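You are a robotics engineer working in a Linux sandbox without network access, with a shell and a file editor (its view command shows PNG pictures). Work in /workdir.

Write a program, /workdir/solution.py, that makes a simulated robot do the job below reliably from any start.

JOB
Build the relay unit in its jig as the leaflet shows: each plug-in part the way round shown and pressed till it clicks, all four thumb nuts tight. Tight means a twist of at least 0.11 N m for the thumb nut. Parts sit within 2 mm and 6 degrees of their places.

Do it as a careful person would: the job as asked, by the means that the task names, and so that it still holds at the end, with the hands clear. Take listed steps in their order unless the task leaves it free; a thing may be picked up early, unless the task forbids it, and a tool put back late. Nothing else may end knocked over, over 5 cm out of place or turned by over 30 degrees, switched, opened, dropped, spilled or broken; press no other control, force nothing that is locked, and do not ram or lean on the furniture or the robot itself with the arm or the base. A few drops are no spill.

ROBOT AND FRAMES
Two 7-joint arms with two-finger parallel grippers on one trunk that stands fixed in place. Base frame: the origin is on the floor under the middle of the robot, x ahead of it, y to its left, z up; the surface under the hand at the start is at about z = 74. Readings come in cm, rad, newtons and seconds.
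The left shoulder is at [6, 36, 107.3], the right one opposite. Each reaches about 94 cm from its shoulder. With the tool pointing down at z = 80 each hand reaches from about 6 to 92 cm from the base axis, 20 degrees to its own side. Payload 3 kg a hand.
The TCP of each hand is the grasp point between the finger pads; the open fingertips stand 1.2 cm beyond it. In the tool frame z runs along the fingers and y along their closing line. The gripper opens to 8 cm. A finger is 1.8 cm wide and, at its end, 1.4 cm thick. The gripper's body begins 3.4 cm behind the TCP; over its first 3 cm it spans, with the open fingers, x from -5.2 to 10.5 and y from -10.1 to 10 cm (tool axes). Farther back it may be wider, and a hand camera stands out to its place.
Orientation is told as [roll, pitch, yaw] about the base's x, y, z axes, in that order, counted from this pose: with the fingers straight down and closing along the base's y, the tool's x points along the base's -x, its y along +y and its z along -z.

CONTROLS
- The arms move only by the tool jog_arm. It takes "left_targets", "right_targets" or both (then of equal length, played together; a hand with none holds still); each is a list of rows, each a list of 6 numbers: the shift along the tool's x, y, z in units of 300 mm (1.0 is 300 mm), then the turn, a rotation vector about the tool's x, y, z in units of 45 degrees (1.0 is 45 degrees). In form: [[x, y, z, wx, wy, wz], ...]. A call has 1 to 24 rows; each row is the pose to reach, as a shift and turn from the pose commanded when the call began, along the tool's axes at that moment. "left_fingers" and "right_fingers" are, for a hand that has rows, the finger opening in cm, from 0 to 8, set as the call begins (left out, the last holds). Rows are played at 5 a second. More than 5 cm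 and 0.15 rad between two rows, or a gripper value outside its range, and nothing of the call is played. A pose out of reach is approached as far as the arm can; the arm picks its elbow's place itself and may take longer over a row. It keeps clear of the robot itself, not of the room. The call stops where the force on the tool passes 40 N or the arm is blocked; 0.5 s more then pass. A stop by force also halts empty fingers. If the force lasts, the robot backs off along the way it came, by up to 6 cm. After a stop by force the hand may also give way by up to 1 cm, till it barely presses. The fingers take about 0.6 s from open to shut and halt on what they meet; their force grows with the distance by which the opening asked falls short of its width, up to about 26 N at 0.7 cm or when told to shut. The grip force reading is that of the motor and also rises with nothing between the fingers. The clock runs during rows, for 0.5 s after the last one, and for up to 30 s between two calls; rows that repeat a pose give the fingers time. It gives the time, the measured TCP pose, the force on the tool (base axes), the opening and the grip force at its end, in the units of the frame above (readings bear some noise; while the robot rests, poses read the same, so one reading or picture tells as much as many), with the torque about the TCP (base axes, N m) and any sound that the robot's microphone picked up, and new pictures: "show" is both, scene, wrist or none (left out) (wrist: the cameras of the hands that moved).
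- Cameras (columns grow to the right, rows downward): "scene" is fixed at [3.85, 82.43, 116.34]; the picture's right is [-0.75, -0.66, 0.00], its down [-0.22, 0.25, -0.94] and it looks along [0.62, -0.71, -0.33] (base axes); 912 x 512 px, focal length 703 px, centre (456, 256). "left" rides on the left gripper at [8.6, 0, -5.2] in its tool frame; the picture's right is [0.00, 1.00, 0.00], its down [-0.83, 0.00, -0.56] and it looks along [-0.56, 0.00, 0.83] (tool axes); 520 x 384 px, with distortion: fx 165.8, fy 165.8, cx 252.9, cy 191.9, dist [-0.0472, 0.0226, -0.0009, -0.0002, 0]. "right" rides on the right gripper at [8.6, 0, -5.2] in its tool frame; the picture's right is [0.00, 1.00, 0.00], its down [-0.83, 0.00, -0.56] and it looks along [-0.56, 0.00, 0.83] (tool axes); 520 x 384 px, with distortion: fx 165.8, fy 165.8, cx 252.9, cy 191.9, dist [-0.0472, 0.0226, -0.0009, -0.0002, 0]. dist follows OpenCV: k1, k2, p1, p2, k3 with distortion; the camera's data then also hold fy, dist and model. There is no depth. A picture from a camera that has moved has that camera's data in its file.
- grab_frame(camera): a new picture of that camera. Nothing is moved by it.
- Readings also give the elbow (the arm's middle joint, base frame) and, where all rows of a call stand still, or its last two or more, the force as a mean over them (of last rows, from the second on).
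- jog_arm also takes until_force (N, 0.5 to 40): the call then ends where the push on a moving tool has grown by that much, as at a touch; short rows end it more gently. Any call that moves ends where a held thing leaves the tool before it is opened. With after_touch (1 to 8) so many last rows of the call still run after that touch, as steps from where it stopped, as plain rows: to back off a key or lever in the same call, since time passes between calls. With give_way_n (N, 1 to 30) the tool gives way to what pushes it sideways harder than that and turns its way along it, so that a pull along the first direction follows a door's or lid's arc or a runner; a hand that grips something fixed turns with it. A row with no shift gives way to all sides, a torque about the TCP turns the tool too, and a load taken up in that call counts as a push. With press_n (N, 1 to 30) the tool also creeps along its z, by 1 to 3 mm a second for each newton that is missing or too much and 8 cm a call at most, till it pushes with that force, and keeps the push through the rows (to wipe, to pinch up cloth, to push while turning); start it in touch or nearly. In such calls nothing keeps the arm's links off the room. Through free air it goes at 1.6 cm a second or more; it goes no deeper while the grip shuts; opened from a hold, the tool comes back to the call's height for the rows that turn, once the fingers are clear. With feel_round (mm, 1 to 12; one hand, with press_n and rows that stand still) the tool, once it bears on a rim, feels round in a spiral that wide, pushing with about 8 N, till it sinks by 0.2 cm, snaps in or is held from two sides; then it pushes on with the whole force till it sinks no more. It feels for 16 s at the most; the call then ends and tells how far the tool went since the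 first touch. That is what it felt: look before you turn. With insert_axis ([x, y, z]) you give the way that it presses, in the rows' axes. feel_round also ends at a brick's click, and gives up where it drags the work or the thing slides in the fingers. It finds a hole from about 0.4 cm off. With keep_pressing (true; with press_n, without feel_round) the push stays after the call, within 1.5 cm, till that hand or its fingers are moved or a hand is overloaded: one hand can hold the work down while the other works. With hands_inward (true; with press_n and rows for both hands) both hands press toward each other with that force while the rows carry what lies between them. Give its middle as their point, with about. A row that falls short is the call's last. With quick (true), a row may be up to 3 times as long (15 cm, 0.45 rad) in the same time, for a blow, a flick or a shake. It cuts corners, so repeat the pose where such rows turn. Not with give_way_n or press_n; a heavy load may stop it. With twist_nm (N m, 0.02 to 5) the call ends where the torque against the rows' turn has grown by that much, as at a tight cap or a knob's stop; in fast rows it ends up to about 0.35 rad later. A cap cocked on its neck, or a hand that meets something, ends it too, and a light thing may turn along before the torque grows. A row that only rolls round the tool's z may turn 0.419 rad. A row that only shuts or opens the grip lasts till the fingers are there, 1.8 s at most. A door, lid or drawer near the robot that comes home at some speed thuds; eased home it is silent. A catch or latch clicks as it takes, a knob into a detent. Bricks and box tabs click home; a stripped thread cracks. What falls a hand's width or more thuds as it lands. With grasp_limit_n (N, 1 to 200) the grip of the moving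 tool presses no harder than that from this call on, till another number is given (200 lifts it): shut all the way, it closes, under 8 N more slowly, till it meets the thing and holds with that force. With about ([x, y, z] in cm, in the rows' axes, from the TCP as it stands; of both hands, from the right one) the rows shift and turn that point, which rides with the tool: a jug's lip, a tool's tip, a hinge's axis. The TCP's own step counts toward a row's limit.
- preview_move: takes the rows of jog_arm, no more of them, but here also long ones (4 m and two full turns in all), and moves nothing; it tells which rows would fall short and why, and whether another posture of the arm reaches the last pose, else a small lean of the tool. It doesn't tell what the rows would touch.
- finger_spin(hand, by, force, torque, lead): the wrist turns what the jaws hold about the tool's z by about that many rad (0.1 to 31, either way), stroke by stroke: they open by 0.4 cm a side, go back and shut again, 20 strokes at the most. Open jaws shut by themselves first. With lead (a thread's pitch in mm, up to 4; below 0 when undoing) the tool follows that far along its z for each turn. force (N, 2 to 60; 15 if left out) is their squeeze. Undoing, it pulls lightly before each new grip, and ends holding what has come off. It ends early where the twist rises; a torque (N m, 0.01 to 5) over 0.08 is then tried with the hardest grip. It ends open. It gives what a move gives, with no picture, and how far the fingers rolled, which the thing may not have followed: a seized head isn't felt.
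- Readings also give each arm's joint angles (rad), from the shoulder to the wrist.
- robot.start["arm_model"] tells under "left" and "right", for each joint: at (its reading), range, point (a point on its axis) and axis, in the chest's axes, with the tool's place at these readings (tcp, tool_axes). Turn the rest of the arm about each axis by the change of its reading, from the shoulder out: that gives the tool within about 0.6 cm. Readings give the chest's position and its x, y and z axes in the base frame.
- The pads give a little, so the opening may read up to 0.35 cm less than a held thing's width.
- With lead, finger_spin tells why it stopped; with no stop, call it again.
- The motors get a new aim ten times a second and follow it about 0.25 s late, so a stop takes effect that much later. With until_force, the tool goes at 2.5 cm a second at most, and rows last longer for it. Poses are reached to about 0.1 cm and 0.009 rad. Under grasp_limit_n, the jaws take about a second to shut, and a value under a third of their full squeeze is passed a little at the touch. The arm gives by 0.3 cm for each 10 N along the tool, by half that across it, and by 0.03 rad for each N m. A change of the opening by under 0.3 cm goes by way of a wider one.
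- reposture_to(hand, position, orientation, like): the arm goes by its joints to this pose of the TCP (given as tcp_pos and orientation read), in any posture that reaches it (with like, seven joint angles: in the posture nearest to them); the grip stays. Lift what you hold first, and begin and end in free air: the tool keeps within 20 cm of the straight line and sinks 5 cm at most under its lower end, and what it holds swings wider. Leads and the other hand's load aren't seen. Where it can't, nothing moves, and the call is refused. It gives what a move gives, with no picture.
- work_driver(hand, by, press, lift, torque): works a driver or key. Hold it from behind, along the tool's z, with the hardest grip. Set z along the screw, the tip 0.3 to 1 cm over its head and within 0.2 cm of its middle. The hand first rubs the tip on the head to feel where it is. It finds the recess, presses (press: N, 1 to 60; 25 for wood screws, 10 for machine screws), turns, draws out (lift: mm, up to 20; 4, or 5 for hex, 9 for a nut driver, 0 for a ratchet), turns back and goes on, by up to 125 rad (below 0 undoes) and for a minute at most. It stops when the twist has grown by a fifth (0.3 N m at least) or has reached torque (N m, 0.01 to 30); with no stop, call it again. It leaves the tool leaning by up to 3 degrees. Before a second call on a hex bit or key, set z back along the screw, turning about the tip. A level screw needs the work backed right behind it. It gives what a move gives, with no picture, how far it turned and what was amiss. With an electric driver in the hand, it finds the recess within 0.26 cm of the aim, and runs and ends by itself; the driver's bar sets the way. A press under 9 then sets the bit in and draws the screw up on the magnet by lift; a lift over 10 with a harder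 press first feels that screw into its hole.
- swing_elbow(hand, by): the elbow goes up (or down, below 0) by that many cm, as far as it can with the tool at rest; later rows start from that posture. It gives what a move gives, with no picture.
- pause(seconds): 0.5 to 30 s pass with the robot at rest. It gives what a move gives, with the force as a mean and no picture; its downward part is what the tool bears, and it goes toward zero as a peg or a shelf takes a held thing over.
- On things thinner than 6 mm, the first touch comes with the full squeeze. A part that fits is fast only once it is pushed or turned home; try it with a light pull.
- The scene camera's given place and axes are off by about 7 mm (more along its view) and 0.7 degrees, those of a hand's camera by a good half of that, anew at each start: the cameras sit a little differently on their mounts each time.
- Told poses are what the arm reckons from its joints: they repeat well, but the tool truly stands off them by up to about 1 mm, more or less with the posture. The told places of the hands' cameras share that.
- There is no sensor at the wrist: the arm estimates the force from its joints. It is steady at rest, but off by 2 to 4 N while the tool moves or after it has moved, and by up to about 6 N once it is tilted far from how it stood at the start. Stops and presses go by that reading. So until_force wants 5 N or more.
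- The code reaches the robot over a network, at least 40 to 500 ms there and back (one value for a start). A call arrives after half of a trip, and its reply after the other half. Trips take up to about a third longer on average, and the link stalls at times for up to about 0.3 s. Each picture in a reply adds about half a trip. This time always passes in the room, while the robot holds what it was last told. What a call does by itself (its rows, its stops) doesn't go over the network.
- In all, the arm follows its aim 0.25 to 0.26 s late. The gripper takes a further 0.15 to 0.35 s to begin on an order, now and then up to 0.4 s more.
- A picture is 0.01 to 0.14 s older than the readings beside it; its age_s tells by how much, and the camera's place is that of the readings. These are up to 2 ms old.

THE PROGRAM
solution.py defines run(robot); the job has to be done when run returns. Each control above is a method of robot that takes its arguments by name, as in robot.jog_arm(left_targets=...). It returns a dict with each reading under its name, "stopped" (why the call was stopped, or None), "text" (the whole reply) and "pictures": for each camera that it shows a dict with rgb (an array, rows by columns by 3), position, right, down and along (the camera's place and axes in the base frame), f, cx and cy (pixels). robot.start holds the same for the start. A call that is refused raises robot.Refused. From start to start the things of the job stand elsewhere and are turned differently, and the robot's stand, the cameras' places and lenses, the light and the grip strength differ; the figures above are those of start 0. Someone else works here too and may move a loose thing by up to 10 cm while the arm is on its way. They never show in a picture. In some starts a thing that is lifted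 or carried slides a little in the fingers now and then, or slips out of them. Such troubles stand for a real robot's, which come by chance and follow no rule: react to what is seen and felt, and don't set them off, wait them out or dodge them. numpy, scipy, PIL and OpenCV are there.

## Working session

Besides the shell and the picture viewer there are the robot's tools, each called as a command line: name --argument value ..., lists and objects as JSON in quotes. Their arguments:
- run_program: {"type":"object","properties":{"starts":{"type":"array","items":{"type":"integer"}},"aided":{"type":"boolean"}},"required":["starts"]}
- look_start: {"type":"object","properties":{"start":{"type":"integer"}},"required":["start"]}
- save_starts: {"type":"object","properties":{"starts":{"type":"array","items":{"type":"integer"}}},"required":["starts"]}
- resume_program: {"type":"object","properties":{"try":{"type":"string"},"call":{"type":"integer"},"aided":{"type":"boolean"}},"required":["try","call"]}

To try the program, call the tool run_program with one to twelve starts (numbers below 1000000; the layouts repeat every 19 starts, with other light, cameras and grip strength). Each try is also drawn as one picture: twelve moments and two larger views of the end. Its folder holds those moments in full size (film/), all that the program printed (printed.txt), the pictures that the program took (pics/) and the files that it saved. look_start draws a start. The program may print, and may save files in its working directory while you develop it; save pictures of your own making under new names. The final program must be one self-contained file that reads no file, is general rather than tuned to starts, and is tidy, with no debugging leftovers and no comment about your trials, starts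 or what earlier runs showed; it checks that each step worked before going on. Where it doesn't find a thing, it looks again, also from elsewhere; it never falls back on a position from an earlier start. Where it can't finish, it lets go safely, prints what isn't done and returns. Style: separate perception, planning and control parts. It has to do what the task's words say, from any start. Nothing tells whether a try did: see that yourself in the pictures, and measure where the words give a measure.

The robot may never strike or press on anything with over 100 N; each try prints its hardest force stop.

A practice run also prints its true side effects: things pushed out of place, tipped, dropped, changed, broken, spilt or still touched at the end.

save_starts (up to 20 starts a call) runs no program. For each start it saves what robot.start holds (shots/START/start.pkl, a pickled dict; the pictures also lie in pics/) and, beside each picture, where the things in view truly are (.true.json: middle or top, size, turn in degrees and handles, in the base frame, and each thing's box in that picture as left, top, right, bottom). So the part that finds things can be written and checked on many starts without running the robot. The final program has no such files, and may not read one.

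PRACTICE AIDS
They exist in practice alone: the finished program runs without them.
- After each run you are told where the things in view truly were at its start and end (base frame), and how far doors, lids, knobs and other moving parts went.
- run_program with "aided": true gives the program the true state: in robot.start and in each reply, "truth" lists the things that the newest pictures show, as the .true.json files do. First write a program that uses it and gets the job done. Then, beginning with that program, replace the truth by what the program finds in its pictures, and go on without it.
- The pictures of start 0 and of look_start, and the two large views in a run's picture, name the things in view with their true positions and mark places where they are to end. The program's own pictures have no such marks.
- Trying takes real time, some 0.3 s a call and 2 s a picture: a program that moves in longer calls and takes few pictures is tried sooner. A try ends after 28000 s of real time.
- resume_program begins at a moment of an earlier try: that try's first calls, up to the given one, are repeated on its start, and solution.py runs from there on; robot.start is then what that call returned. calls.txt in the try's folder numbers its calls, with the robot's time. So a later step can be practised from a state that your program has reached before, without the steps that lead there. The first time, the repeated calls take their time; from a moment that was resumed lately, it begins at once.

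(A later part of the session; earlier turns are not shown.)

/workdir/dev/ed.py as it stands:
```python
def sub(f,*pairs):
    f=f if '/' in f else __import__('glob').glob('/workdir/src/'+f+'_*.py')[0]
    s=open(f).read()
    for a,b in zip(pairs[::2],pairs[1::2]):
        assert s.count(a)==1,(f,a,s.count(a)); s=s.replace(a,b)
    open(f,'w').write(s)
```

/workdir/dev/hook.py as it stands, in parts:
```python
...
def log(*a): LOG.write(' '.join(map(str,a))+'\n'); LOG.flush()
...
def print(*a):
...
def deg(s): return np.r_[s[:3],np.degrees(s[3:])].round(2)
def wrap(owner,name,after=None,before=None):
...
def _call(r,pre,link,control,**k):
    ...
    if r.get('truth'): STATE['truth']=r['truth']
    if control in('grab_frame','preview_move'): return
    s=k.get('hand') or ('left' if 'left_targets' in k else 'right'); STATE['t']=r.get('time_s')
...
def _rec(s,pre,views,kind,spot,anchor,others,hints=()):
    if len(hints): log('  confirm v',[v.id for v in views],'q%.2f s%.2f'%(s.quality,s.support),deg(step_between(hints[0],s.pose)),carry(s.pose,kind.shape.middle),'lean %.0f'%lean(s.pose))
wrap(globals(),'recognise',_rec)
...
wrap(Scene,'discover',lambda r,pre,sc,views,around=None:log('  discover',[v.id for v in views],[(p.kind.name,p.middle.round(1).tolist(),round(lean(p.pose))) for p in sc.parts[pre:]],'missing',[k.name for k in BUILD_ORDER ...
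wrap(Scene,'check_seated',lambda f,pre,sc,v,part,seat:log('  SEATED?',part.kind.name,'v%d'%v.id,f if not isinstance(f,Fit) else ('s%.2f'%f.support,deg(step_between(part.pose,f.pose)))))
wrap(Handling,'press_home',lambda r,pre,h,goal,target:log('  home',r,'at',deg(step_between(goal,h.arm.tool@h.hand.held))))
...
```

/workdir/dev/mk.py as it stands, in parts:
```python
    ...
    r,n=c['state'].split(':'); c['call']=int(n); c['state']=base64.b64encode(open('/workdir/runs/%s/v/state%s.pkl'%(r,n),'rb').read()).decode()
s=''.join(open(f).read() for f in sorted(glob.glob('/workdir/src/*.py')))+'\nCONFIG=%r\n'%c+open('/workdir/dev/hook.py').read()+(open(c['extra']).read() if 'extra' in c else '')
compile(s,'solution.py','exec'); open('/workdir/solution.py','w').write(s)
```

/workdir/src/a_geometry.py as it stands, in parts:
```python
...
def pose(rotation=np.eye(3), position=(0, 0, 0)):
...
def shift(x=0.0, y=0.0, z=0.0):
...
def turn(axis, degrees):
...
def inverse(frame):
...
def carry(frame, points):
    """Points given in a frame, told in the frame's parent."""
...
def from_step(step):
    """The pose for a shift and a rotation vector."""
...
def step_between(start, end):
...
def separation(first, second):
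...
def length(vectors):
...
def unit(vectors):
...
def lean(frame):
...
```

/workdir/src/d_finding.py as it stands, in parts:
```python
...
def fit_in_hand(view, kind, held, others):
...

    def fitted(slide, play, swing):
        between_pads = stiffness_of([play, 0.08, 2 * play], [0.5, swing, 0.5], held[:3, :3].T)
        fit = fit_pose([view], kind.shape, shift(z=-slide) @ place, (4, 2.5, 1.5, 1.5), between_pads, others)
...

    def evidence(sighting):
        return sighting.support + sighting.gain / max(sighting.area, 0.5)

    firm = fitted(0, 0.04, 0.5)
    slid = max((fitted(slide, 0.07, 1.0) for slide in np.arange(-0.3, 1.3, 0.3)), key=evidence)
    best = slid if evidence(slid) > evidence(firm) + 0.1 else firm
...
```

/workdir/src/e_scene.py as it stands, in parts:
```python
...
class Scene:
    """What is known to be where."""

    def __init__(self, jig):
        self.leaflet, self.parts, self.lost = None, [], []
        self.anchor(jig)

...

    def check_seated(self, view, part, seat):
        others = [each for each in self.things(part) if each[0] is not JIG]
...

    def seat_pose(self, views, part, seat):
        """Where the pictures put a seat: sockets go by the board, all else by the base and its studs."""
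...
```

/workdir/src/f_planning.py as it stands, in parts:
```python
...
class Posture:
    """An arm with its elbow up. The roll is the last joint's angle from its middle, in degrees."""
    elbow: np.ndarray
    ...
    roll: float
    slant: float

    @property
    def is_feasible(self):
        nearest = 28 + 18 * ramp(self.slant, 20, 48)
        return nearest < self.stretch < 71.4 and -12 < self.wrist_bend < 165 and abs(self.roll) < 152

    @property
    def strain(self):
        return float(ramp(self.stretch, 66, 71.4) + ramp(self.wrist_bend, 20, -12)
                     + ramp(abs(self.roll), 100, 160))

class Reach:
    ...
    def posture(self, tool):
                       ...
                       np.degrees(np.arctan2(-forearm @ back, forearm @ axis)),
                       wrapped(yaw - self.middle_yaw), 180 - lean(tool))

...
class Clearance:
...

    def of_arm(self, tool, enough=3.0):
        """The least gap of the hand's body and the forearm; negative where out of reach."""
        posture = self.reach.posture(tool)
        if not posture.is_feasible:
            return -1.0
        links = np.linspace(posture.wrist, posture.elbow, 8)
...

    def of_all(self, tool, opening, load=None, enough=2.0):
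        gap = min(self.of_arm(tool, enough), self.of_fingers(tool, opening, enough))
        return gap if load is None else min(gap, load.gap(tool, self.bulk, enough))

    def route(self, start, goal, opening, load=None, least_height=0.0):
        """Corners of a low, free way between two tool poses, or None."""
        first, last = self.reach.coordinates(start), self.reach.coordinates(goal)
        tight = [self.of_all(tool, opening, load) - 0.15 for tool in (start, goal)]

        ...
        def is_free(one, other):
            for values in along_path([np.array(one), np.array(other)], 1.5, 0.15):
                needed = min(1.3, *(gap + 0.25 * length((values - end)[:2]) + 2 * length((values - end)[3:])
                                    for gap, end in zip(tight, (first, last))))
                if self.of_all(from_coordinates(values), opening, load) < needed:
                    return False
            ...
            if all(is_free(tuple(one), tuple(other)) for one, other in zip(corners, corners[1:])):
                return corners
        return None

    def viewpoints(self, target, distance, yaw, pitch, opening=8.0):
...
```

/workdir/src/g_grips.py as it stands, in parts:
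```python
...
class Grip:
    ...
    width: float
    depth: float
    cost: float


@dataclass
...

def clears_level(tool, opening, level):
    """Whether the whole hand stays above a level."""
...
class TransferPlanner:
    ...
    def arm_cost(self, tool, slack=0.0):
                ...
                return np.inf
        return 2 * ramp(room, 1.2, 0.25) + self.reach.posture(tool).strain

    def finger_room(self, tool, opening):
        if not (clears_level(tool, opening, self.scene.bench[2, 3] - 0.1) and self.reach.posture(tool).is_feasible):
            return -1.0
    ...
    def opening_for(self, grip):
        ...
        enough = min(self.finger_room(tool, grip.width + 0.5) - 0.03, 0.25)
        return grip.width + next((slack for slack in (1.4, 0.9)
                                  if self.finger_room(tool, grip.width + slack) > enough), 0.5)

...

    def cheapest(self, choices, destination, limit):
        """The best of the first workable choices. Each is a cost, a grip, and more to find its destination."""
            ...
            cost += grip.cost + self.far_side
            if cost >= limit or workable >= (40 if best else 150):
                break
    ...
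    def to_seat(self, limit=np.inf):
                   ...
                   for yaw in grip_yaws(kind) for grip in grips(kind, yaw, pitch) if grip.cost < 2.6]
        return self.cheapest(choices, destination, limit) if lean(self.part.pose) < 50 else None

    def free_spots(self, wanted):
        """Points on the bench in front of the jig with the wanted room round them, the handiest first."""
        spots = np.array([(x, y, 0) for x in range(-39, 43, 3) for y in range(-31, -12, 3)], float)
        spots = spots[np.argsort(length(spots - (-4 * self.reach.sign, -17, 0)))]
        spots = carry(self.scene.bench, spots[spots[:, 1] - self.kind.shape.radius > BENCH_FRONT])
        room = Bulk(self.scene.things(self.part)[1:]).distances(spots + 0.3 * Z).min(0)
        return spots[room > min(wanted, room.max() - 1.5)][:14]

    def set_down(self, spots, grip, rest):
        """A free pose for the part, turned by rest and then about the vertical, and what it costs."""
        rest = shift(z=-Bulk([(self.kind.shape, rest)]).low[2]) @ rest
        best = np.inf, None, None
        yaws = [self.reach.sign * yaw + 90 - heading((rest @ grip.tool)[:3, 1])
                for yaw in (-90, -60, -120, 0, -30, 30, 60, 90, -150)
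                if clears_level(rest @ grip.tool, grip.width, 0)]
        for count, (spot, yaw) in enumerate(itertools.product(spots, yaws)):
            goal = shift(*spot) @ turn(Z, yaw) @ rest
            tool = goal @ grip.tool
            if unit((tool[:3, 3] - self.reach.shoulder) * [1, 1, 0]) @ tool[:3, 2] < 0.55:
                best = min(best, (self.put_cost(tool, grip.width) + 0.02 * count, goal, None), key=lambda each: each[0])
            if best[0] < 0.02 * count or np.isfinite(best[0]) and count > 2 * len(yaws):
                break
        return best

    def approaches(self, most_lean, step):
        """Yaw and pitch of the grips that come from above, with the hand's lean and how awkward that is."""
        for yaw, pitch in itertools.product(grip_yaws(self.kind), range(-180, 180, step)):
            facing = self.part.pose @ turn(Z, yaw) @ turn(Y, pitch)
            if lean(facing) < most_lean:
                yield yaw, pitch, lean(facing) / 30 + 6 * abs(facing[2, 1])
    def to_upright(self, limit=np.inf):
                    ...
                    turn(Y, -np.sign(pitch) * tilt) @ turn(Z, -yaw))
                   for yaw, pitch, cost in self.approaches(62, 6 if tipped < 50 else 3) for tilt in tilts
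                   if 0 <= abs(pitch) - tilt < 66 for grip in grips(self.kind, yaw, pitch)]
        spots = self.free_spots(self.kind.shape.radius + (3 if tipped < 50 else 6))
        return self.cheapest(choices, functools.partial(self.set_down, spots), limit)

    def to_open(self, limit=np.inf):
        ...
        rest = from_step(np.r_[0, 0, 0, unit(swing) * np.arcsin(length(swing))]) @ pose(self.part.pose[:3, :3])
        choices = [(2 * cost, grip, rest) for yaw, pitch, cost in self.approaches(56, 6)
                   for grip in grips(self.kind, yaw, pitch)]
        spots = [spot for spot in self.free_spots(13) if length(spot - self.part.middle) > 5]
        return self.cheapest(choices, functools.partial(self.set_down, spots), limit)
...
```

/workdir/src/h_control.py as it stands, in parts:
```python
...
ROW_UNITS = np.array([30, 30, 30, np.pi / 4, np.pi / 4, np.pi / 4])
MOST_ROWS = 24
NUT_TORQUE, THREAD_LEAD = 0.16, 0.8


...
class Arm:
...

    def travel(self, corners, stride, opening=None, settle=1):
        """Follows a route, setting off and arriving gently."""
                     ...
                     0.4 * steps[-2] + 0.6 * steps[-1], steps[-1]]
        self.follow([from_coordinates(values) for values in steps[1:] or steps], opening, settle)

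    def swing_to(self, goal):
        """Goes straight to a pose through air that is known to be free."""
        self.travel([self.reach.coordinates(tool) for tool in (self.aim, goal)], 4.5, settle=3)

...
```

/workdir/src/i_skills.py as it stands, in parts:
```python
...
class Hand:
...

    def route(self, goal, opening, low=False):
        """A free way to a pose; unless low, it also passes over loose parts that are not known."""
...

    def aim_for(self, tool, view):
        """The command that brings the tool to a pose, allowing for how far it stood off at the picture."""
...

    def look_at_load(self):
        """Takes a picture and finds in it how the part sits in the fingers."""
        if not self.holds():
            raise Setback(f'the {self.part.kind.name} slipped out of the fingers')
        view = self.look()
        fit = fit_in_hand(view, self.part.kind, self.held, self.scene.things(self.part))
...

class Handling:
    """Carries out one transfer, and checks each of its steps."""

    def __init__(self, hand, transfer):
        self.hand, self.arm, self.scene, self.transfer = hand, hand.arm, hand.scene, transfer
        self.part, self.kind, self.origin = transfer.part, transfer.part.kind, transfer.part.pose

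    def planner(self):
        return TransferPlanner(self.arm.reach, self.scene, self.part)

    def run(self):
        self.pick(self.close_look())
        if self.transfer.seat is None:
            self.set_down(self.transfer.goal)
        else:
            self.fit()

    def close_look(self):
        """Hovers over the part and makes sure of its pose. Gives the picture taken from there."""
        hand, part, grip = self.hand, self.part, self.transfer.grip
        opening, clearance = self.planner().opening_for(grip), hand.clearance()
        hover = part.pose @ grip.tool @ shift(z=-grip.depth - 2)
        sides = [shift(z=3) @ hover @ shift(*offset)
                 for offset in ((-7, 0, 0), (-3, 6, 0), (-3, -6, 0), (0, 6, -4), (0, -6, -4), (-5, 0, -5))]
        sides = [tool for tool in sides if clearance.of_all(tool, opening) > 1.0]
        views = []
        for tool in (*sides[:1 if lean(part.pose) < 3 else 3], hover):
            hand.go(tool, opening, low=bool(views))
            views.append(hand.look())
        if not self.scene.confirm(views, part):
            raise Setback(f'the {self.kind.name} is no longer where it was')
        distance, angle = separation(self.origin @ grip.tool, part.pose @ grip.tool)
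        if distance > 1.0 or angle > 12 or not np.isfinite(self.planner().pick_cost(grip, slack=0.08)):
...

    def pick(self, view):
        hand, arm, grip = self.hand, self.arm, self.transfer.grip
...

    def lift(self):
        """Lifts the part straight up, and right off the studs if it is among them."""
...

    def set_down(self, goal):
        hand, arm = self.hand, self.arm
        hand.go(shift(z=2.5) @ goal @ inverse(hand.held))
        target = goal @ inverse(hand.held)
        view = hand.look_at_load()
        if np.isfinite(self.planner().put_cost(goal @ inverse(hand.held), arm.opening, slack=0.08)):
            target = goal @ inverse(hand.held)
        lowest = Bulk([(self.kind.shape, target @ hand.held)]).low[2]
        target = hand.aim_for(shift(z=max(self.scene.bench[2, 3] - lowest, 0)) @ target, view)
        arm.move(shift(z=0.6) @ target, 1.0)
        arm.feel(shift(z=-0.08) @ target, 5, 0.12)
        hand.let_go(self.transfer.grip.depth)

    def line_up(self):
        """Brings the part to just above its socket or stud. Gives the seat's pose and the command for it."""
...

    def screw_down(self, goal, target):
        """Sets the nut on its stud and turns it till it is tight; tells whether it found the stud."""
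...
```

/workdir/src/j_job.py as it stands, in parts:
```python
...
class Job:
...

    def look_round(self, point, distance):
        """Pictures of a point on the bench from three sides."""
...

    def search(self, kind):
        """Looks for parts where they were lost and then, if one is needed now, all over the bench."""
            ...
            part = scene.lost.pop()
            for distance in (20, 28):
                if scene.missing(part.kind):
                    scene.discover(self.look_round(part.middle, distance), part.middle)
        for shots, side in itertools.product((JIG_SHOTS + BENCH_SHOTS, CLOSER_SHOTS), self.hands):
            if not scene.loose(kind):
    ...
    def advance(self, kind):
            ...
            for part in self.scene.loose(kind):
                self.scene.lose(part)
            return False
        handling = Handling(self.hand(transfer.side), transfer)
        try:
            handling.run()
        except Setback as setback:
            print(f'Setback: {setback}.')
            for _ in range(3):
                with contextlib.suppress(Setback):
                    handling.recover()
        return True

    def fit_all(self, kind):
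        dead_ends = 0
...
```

```bash
cd /workdir && python3 - <<'E'
import sys; sys.path.insert(0,'dev')
from ed import sub
sub('d','''    def fitted(slide, play, swing):
        between_pads = stiffness_of([play, 0.08, 2 * play], [0.5, swing, 0.5], held[:3, :3].T)''','''    def fitted(slide, play):
        between_pads = stiffness_of([0.05, 0.08, play], [0.5, 0.6, 0.5], held[:3, :3].T)''',
'''        return sighting.support + sighting.gain / max(sighting.area, 0.5)

    firm = fitted(0, 0.04, 0.5)
    slid = max((fitted(slide, 0.07, 1.0) for''','''        return sighting.support + (0 if kind.is_plate else sighting.gain / max(sighting.area, 0.5))

    firm = fitted(0, 0.1)
    slid = max((fitted(slide, 0.3) for''')
sub('f','''    slant: float

    @property
    def is_feasible(self):
        nearest = 28 + 18 * ramp(self.slant, 20, 48)
        return nearest < self.stretch < 71.4 and -12 < self.wrist_bend < 165 and abs(self.roll) < 152
''','''    sideways: float

    def is_feasible(self, in_passing=False):
        nearest = 26 + 20 * ramp(self.sideways, 0.35, 0.75) - 6 * in_passing
        return (nearest < self.stretch < 71.4 + 0.2 * in_passing and abs(self.roll) < 152 + 6 * in_passing
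                and -12 - 10 * in_passing < self.wrist_bend < 165)
''','''                     + ramp(abs(self.roll), 100, 160))''','''                     + ramp(abs(self.roll), 100, 160) + 5 * self.sideways ** 2 * ramp(self.stretch, 66, 40))''',
'wrapped(yaw - self.middle_yaw), 180 - lean(tool))','wrapped(yaw - self.middle_yaw), abs(np.cross(outwards, axis)[2]))',
'''    """An arm with its elbow up. The roll is the last joint's angle from its middle, in degrees."""''','''    """An arm with its elbow up. The roll is the last joint's angle from its middle, in degrees,
    and sideways is the sine of the tool's lean out of the arm's plane."""''',
'def of_arm(self, tool, enough=3.0):','def of_arm(self, tool, enough=3.0, in_passing=False):','''        if not posture.is_feasible:
            return -1.0''','''        if not posture.is_feasible(in_passing):
            return -1.0''',
'''    def of_all(self, tool, opening, load=None, enough=2.0):
        gap = min(self.of_arm(tool, enough), self.of_fingers(tool, opening, enough))
        return gap if load is None else min(gap, load.gap(tool, self.bulk, enough))''','''    def of_all(self, tool, opening, load=None, in_passing=False):
        gap = min(self.of_arm(tool, 2.0, in_passing), self.of_fingers(tool, opening))
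        return gap if load is None else min(gap, load.gap(tool, self.bulk, 2.0))''',
'''    def route(self, start, goal, opening, load=None, least_height=0.0):
        """Corners of a low, free way between two tool poses, or None."""''','''    def routes(self, start, goal, opening, load=None, least_height=0.0):
        """The corners of free ways between two tool poses, the lowest first."""''',
'self.of_all(tool, opening, load) - 0.15','self.of_all(tool, opening, load, True) - 0.15','self.of_all(from_coordinates(values), opening, load) < needed','self.of_all(from_coordinates(values), opening, load, True) < needed',
'''                return corners
        return None
''','''                yield corners
''','needed = min(1.3, *(gap + 0.25','needed = min(1.3, *(min(gap, 0.5) + 0.25')
sub('e','self.leaflet, self.parts, self.lost = None, [], []','self.leaflet, self.parts, self.lost, self.mishaps = None, [], [], []',
'''    """What is known to be where."""''','''    """What is known to be where, which parts have gone astray, and which arm had a mishap at which pose."""''')
s=open('src/e_scene.py').read()
a,b=s.index('    def check_seated'),s.index('    def seat_pose')
s=s[:a]+'''    def seat_under(self, part):
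        """The open seat that a part stands in or just over, or None."""
        offsets = {seat: part.pose[:3, 3] - carry(self.jig, seat) for seat in self.open_seats(part.kind)}
        return next((seat for seat, offset in offsets.items()
                     if length(offset[:2]) < 0.25 and offset[2] < 0.7 and lean(part.pose) < 8), None)

    def shows_seated(self, views, part):
        """Whether the pictures show a part at the pose that it was just given."""
        fit = fit_pose(views, *part.placed, (5, 3, 2, 1.5), stiffness_of(0.15, 2), self.things(part))
        distance, angle = separation(fit.pose, part.pose)
        return fit.support > LIKELY and distance < 0.25 and angle < (1.2 if part.kind.is_plate else 5)

    def mark_fitted(self, part, seat):
        part.seat, part.pose = seat, nearest_twin(part.kind, self.jig @ shift(*seat), part.pose)

'''+s[b:]
open('src/e_scene.py','w').write(s)
sub('g','''    depth: float
    cost: float
''','''    depth: float
    cost: float
    is_square: bool = True
''','''def clears_level(''','''def rough_grips(part, reach):
    """Grips of any sort, also askew or off centre, that can fetch a part from a tight or far place."""
    kind, cell = part.kind, 0.2
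    body = Bulk([(Shape([kind.handle], 50) if kind.is_plate else kind.shape, shift())])
    points = np.array(list(itertools.product(*(np.linspace(low, high, int((high - low) / 0.14) + 2)
                                               for low, high in zip(body.low, body.high)))))
    points = carry(part.pose, points[body.distances(points).min(0) < 0.01])
    square = heading(min(part.pose[:3, 2::-1].T, key=lambda axis: round(abs(axis[2]), 1)))
    for yaw, pitch in itertools.product(range(0, 360, 15), range(-56, 57, 8)):
        frame = shift(*points.mean(0)) @ turn(Z, square + yaw) @ turn(Y, pitch) @ DOWN
        local = carry(inverse(frame), points)
        places = itertools.product((1.5, 1.1, 0.8, 0.55), (0, -0.6, 0.6, -1.2, 1.2, -1.8, 1.8))
        for depth, aside in places if reach.posture(frame @ shift(z=-2)).is_feasible() else ():
            tip = local[:, 2].min() + depth
            band = local[(abs(local[:, 0] - aside) < 0.95) & (local[:, 2] < tip)]
            contact = len(np.unique(np.floor(band[:, ::2] / cell) @ (1, 100))) * cell ** 2 / 3.5
            for sweep in () if contact < 0.18 else (0,) if aside else (0, -1, 1, -2, 2):
                low, high = band[:, 1].min(), band[:, 1].max()
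                tool = frame @ shift(aside, (low + high) / 2 + sweep, tip - FINGERTIP)
                cost = 0.8 / contact + abs(aside) + 2 * abs(sweep) + abs(pitch) / 15 + abs(wrapped(4 * yaw)) / 40
                if high - low + 2 * abs(sweep) < 7.5:
                    yield Grip(inverse(part.pose) @ tool, high - low + 2 * abs(sweep), depth, cost, False)


def clears_level(''','self.reach.posture(tool).is_feasible):','self.reach.posture(tool).is_feasible()):',
'''        return 2 * ramp(room, 1.2, 0.25) + self.reach.posture(tool).strain
''','''        mishaps = sum(side == self.reach.side and np.less(separation(place, tool), (2, 25)).all()
                      for side, place in self.scene.mishaps)
        return 2 * ramp(room, 1.2, 0.25) + self.reach.posture(tool).strain + (3 * mishaps if mishaps < 3 else np.inf)
''','''        choices = [(2 * cost, grip, rest) for yaw, pitch, cost in self.approaches(56, 6)
                   for grip in grips(self.kind, yaw, pitch)]
''','''        choices = [(0, grip, rest) for grip in rough_grips(self.part, self.reach)]
''','''    def approaches(self, most_lean, step):
        """Yaw and pitch of the grips that come from above, with the hand's lean and how awkward that is."""''','''    def approaches(self, step):
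        """Yaw and pitch of the grips that come from above, and how awkward each is."""''','if lean(facing) < most_lean:','if lean(facing) < 62:','self.approaches(62, 6','self.approaches(6',
'''        return grip.width + next((slack for slack in (1.4, 0.9)
                                  if self.finger_room(tool, grip.width + slack) > enough), 0.5)''','''        slack = next((each for each in (1.4, 0.9) if self.finger_room(tool, grip.width + each) > enough), 0.5)
        return min(grip.width + slack, 8.0)''')
s=open('src/g_grips.py').read()
a,b=s.index('    def free_spots'),s.index('    def approaches')
s=s[:a]+'''    def free_spots(self, wanted):
        """Points on the bench in front of the jig with about the wanted room, and how far out of the way."""
        places = np.array([(x, y, 0) for x in range(-39, 43, 3) for y in range(-31, -11, 3)], float)
        places = places[places[:, 1] - self.kind.shape.radius > BENCH_FRONT]
        spots = carry(self.scene.bench, places)
        room = Bulk(self.scene.things(self.part)[1:]).distances(spots + 0.3 * Z).min(0)
        costs = length(places - (0, -17, 0)) / 12 + np.maximum(wanted - room, 0)
        return [(spots[k], costs[k] - costs.min()) for k in np.argsort(costs)[:40]
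                if room[k] > self.kind.shape.radius + 0.3]

    def set_down(self, spots, grip, rest):
        """A free pose for the part, turned by rest and then about the vertical, and what it costs."""
        rest = shift(z=-Bulk([(self.kind.shape, rest)]).low[2]) @ rest
        rest = turn(Z, -heading((rest @ grip.tool)[:3, 1])) @ rest
        options, best = [], (np.inf, None, None)
        spots = spots[:12 if lean(rest @ grip.tool) > 160 else None] if clears_level(rest @ grip.tool, grip.width, 0) else ()
        for (spot, cost), yaw in itertools.product(spots, range(0, 360, 30)):
            goal = shift(*spot) @ turn(Z, yaw) @ rest
            posture = self.reach.posture(goal @ grip.tool)
            options += [(cost + posture.strain, cost, goal)] if posture.is_feasible() else []
        for least, cost, goal in sorted(options, key=lambda option: option[0])[:120]:
            if least + 2 * (lean(goal @ grip.tool) < 150) < best[0] - 0.2:
                best = min(best, (cost + self.put_cost(goal @ grip.tool, grip.width), goal, None), key=lambda each: each[0])
        return best

'''+s[b:]
s=s.replace('''[spot for spot in self.free_spots(13) if length(spot - self.part.middle) > 5]''','''[(spot, cost) for spot, cost in self.free_spots(11) if length(spot - self.part.middle) > 5]''')
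s=s.replace('''def cheapest(self, choices, destination, limit):''','''def cheapest(self, choices, destination, limit, patience=8):''').replace('(40 if best else 150)','(patience if best else 150)').replace('self.cheapest(choices, destination, limit) if','self.cheapest(choices, destination, limit, 40) if')
s=s.replace('''        spots = self.free_spots(self.kind.shape.radius + (3 if tipped < 50 else 6))
''','''        spots = self.free_spots(self.kind.shape.radius + 3)
''')
open('src/g_grips.py','w').write(s)
sub('h','''    def swing_to(self''','''    def can_travel(self, corners):
        """Asks the robot whether the arm, from its present posture, can follow a route."""
        steps, rows = along_path(corners, 2, 0.08) or corners, [np.zeros(6)]
        for index in np.unique(np.linspace(0, len(steps) - 1, MOST_ROWS).round().astype(int)):
            step = step_between(self.aim, from_coordinates(steps[index]))
            long_way = np.r_[step[:3], step[3:] - 2 * np.pi * unit(step[3:])]
            rows.append(min((step, long_way), key=lambda row: length(row - rows[-1])))
        reply = self.link.call('preview_move', **{f'{self.side}_targets': (rows[1:] / ROW_UNITS).tolist()})
        return 'fall short' not in reply['text']

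    def is_contorted(self):
        return abs(self.reading('joint angles')[[2, 4]]).max() > 0.7

    def unwind_to(self, tool):
        """Goes to a pose by the joints, into the usual posture with the elbow up."""
        orientation = Rotation.from_matrix((tool @ DOWN)[:3, :3]).as_euler('xyz')
        self.link.call('reposture_to', hand=self.side, position=(tool[:3, 3] - self.bias).tolist(),
                       orientation=orientation.tolist(), like=USUAL_JOINTS)
        self.aim = self.tool

    def swing_to(self''','MOST_ROWS = 24\n','MOST_ROWS = 24\nUSUAL_JOINTS = [-0.5, -0.3, 0.0, 2.5, 0.0, 0.9, -0.5]\n')
s=open('src/i_skills.py').read()
a,b=s.index('    def route(self'),s.index('    def aim_for')
s=s[:a]+'''    def try_to_go(self, goal, opening=None, low=False, then=()):
        """Takes a free way to a pose from which the arm can go on to the poses in then, if there is one.

        Unless low, the way also passes over any loose part whose place is not known.
        """
        arm, clearance, widest = self.arm, self.clearance(), max(opening or 0, self.arm.opening)
        if widest > arm.opening + 0.1 and clearance.of_fingers(arm.aim, widest) < 0.5:
            arm.move(shift(z=4) @ arm.aim)
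        load = self.part and Bulk([(self.part.kind.shape, self.held)])
        points = np.vstack([bulk.points for bulk in (HAND_BULK, finger_bulk(round(widest, 1)), load) if bulk])
        droop = -min((points @ tool[2, :3]).min() for tool in (arm.aim, goal))
        height = 0 if low else self.scene.bench[2, 3] + CLUTTER_HEIGHT + droop
        for route in itertools.islice(clearance.routes(arm.aim, goal, opening or widest, load, height), 4):
            if arm.can_travel([*route, *map(arm.reach.coordinates, then)]):
                arm.travel(route, 4.5 if load is None else 1.8 if self.part.kind.is_plate else 3.0, opening)
                return True
        return False

    def go(self, goal, opening=None, low=False, then=()):
        """Goes to a pose; where the arm's posture is in the way, by way of its resting place."""
        if not self.try_to_go(goal, opening, low, then):
            self.park()
            if not self.try_to_go(goal, opening, False, then):
                raise Setback(f'the {self.arm.side} hand finds no free way')

    def park(self):
        arm, rest = self.arm, rest_pose(self.arm)
        if separation(arm.aim, rest)[0] > 2 and not self.try_to_go(rest):
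            with contextlib.suppress(Setback):
                arm.move(shift(z=rest[2, 3] - arm.aim[2, 3]) @ arm.aim, 3)
            arm.unwind_to(rest)
        if arm.is_contorted():
            arm.unwind_to(rest)

    def look(self):
        return self.camera.look(self.scene)

    def look_at(self, point, distance, yaw, pitch):
        """A picture of a point from about the wished direction, or None if the camera can't get there."""
        clutter = BENCH_TOP, self.scene.bench @ shift(z=CLUTTER_HEIGHT - 1)
        viewpoints = itertools.islice(self.clearance(clutter).viewpoints(point, distance, yaw, pitch), 5)
        return self.look() if any(self.try_to_go(tool, 8.0) for tool in viewpoints) else None

    def look_round(self, point, distance):
        """Pictures of a point from three sides."""
        views = [self.look_at(point, distance, -self.arm.reach.sign * yaw, pitch)
                 for yaw, pitch in ((-30, 10), (30, 32), (110, 10))]
        return [view for view in views if view]

'''+s[b:]
a,b=s.index('class Handling'),s.index('    def close_look')
s=s[:a]+'''class Handling:
    """Carries out one transfer, and checks each of its steps."""

    def __init__(self, hand, transfer):
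        self.hand, self.arm, self.scene, self.transfer = hand, hand.arm, hand.scene, transfer
        self.part, self.kind, self.grip = transfer.part, transfer.part.kind, transfer.grip
        self.origin, self.working_at = self.part.pose, None

    def planner(self):
        return TransferPlanner(self.arm.reach, self.scene, self.part)

    def run(self):
        self.working_at = self.origin @ self.grip.tool
        self.reach_round(self.close_look())
        stud = self.kind is THUMB_NUT and self.scene.seat_under(self.part)
        if stud:
            self.tighten()
            self.check_seated(nearest_twin(self.kind, self.scene.jig @ shift(*stud), self.part.pose), stud)
            return
        self.grasp()
        self.working_at = self.transfer.goal @ self.grip.tool
        if self.transfer.seat is None:
            self.set_down(self.transfer.goal)
        else:
            self.check_seated(self.fit(), self.transfer.seat)

'''+s[b:]
a,b=s.index('    def pick(self'),s.index('    def lift(self')
s=s[:a]+'''    def reach_round(self, view):
        """Brings the open fingers down round the part."""
        arm, grip = self.arm, self.grip
        target = self.hand.aim_for(self.part.pose @ grip.tool, view)
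        arm.move(target @ shift(z=-grip.depth - 0.6), opening=self.planner().opening_for(grip))
        if arm.feel(target, 8) and separation(arm.tool, target)[0] > 0.25:
            arm.move(target @ shift(z=-grip.depth - 2))
            raise Setback(f'the fingers met something beside the {self.kind.name}')

    def grasp(self):
        hand, arm, grip = self.hand, self.arm, self.grip
        arm.set_fingers(0)
        if not hand.holds() or grip.is_square and abs(arm.opening + 0.08 - grip.width) > 0.35:
            arm.set_fingers(max(arm.opening, grip.width))
            hand.let_go(grip.depth)
            raise Setback(f'the fingers did not close squarely on the {self.kind.name}')
        miss = step_between(arm.tool, self.part.pose @ grip.tool)
        hand.part, hand.held = self.part, from_step(miss * [1, 0, 1, 0, 1, 0]) @ inverse(grip.tool)
        hand.held[1, 3] -= carry(hand.held, self.kind.handle.centre)[1]
        self.lift()
        hand.check_hold()

'''+s[b:]
a,b=s.index('    def screw_down'),len(s)
s=s[:a]+'''    def start_nut(self, goal, target):
        """Sets the nut on the tip of its stud; tells whether it sank onto it."""
        self.arm.feel(target, 5, 0.12)
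        if self.height_over(goal) > self.kind.entry - 0.1:
            self.arm.feel_round(4)
        return self.height_over(goal) < self.kind.entry - 0.1

    def tighten(self):
        self.hand.part = None
        try:
            is_tight = any(self.arm.spin(18) for _ in range(4))
        finally:
            self.hand.let_go(self.grip.depth)
        if not is_tight:
            raise Setback('the thumb nut did not get tight')

    def fit(self):
        """Puts the held part into its seat and lets go of it. Gives the seat's pose."""
        hand, kind = self.hand, self.kind
        height = kind.entry + (2.8 if kind.clicks else 2)
        tool = self.transfer.goal @ inverse(hand.held)
        hand.go(shift(z=height) @ tool, then=[tool])
        for _ in range(3):
            goal, target = self.line_up()
            if kind is THUMB_NUT and self.start_nut(goal, target):
                self.tighten()
                return goal
            if kind is not THUMB_NUT and self.press_home(goal, target):
                hand.let_go(self.grip.depth)
                return goal
            self.arm.move(shift(z=target[2, 3] + height - self.arm.aim[2, 3]) @ self.arm.aim, 0.7, settle=2)
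        raise Setback(f'the {kind.name} does not go into its seat')

    def check_seated(self, goal, seat):
        """Counts the part as fitted if it clicked home, or if the pictures show it in its seat."""
        self.part.pose = goal
        if not (self.kind.clicks or self.scene.shows_seated([self.hand.look()], self.part)
                or self.scene.shows_seated(self.hand.look_round(self.part.middle, 16), self.part)):
            self.scene.lose(self.part)
            raise Setback(f'the {self.kind.name} does not show in its seat')
        self.scene.mark_fitted(self.part, seat)

    def recover(self):
        """After a setback: stands a part that is still held on the bench, or notes where it was lost."""
        hand = self.hand
        if hand.part is None:
            return
        self.arm.set_fingers(0)
        self.part.pose = self.arm.tool @ hand.held
        if not hand.holds():
            hand.part = None
            self.scene.lose(self.part)
            return
        self.lift()
        planner, grip = self.planner(), Grip(inverse(hand.held), self.arm.opening, self.grip.depth, 0)
        rests = [shift(), self.origin, DOWN @ hand.held][not self.grip.is_square:]
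        goals = (planner.set_down(planner.free_spots(self.kind.shape.radius + 3), grip, pose(rest[:3, :3]))[1]
                 for rest in rests)
        goal = next((each for each in goals if each is not None), self.origin)
        self.working_at = goal @ grip.tool
        self.set_down(goal)
'''
s=s.replace('hand, part, grip = self.hand, self.part, self.transfer.grip','hand, part, grip = self.hand, self.part, self.grip').replace('self.transfer.grip.depth','self.grip.depth')
s=s.replace('''        views = []
        for tool in (*sides[:1 if lean(part.pose) < 3 else 3], hover):
            hand.go(tool, opening, low=bool(views))
            views.append(hand.look())
''','''        views = []
        for tool in sides:
            if len(views) < (1 if lean(part.pose) < 4 else 3) and hand.try_to_go(tool, opening, bool(views)):
                views.append(hand.look())
        hand.go(hover, opening, bool(views), then=[part.pose @ grip.tool])
        views.append(hand.look())
''')
s=s.replace('''    def look_at_load(self):
        """Takes a picture and finds in it how the part sits in the fingers."""
        if not self.holds():
            raise Setback(f'the {self.part.kind.name} slipped out of the fingers')
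''','''    def check_hold(self):
        if not self.holds():
            raise Setback(f'the {self.part.kind.name} slipped out of the fingers')

    def look_at_load(self):
        """Takes a picture and finds in it how the part sits in the fingers."""
        self.check_hold()
''')
a,b=s.index('    def set_down'),s.index('    def line_up')
s=s[:a]+'''    def set_down(self, goal):
        """Lowers the held part onto the bench and lets go of it."""
        hand, arm = self.hand, self.arm
        tool, ground = goal @ inverse(hand.held), Bulk([(self.kind.shape, goal)]).low[2]
        hand.go(shift(z=2.5) @ tool, then=[tool])
        view = hand.look_at_load() if self.grip.is_square else hand.look()
        too_low = ground - Bulk([(self.kind.shape, tool @ hand.held)]).low[2]
        target = hand.aim_for(tool, view)
        arm.move(shift(z=max(too_low, 0) + (0.6 if self.grip.is_square else 1.2)) @ target, 1.0)
        arm.feel(shift(z=-0.1) @ target, 5, 0.12)
        hand.let_go(self.grip.depth)

'''+s[b:]
open('src/i_skills.py','w').write(s)
sub('h','''    def travel(self, corners, stride, opening=None, settle=1):''','''    def travel(self, corners, stride, opening=None):''','steps[1:] or steps], opening, settle)','steps[1:] or steps], opening, settle=2)','for tool in (self.aim, goal)], 4.5, settle=3)','for tool in (self.aim, goal)], 4.5)')
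s=open('src/j_job.py').read()
a,b=s.index('    def look_round'),s.index('    def search')
s=s[:a]+s[b:]
s=s.replace('''            for distance in (20, 28):
                if scene.missing(part.kind):
                    scene.discover(self.look_round(part.middle, distance), part.middle)
''','''            point = np.r_[part.middle[:2], scene.bench[2, 3] + 1]
            for distance in (20, 28):
                if scene.missing(part.kind):
                    hand = self.hand('left' if point[1] > 0 else 'right')
                    scene.discover(hand.look_round(point, distance), point)
''')
s=s.replace('''                self.scene.lose(part)
            return False
''','''                self.scene.lose(part)
            self.scene.mishaps.clear()
            return False
''')
a,b=s.index('        handling = Handling('),s.index('    def fit_all')
s=s[:a]+'''        handling = Handling(self.hand(transfer.side), transfer)
        for step in (handling.run, *[handling.recover] * 4):
            try:
                step()
            except Setback as setback:
                print(f'Setback: {setback}.')
                self.scene.mishaps.append((transfer.side, handling.working_at))
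        return True

'''+s[b:]
open('src/j_job.py','w').write(s)
sub('dev/hook.py','''wrap(Scene,'check_seated',lambda f,pre,sc,v,part,seat:log('  SEATED?',part.kind.name,'v%d'%v.id,f if not isinstance(f,Fit) else ('s%.2f'%f.support,deg(step_between(part.pose,f.pose)))))''','''def _seated(r,pre,sc,views,part):
    f=fit_pose(views,*part.placed,(5,3,2,1.5),stiffness_of(.15,2),sc.things(part)); log('  SEATED',r,[v.id for v in views],'s%.2f'%f.support,deg(step_between(part.pose,f.pose)))
wrap(Scene,'shows_seated',_seated)
wrap(Handling,'start_nut',lambda r,pre,h,goal,target:log('  nut on',r,'at',deg(step_between(goal,h.arm.tool@h.hand.held))))''',
'''    if control in('grab_frame','preview_move'): return''','''    if control=='preview_move' and 'short' in r['text']: log('   #%d preview'%STATE['n'],r['text'][r['text'].find('('):][:110],link.readings[('left' if 'left_targets' in k else 'right')+'_joint angles'])
    if control in('grab_frame','preview_move'): return''',''''lean %.0f'%lean(s.pose))''',''''lean %.0f'%lean(s.pose),'mark %.2f'%mark_contrast(views,kind,s.pose,others))''')
E
(timeout 560 python3 dev/t_plan.py 0 1 2 3 4 5 6 > /tmp/p1.txt 2>&1 &) ; timeout 560 python3 dev/t_plan.py 9 11 12 13 14 15 17 8; sleep 5; cat /tmp/p1.txt
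```

```text
9 20 37s *relay:l c4.1(1.3) 24/24 1s | *relay:r c13.8(6.8) 33/53 2s | *fuse:l c10.7(3.9) 27/59 1s | *plug:l c3.3(0.9) 18/18 6s
11 20 29s *fuse:r c3.0(1.8) 0/0 2s | *spacer:r c5.9(5.2) 0/0 7s | *spacer:r c10.5(2.3) 30/60 1s
12 20 33s board:l c5.8(0.9) 16/20 0s | *plug:l c11.7(4.2) 30/56 3s | *nut:r c3.9(1.6) 12/12 9s
13 20 30s *board:l c3.6(1.2) 17/18 1s | *relay:l c6.0(2.1) 18/18 2s | *fuse:r c14.9(7.2) 51/35 2s | spacer:r c4.4(1.3) 10/10 2s | *nut:r c1.7(1.5) 0/0 2s
14 20 22s 
15 20 21s *relay:l c15.4(7.2) 30/56 2s | *nut:r c7.2(3.4) 13/0 3s
17 20 30s *relay:l c2.0(1.2) 0/0 2s
8 20 24s *board:l c5.1(1.9) 30/30 1s | relay:l c9.4(2.5) 10/10 1s | *relay:l c13.4(3.9) 33/59 1s | fuse:l c7.7(2.6) 10/10 2s | *nut:r c6.8(3.5) 11/18 3s
0 20 40s relay:l c4.1(1.2) 10/10 2s | *relay:r c3.9(1.6) 18/18 3s | *relay:l c3.0(2.3) 0/0 2s | *relay:l c8.3(1.8) 27/59 5s | spacer:l c4.7(1.3) 10/10 1s
1 20 21s *converter:l c11.0(7.5) 56/56 3s | spacer:r c5.5(1.3) 20/20 2s
2 20 19s 
3 20 30s *relay:l c10.8(2.1) 60/60 4s | *fuse:l c1.8(1.8) 0/0 2s | *nut:r c3.7(1.8) 6/6 2s
4 20 41s relay:l c8.0(1.2) 20/20 0s | *fuse:r c5.1(2.2) 6/6 4s | *plug:l c11.5(4.0) 51/35 4s | *nut:r c3.6(1.8) 6/6 8s | *nut:r c4.2(1.8) 12/12 3s
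5 20 27s *nut:r c10.1(2.1) 51/29 4s
6 20 25s *relay:l c10.4(2.5) 24/62 1s | nut:l c2.0(1.5) 0/0 8s
```

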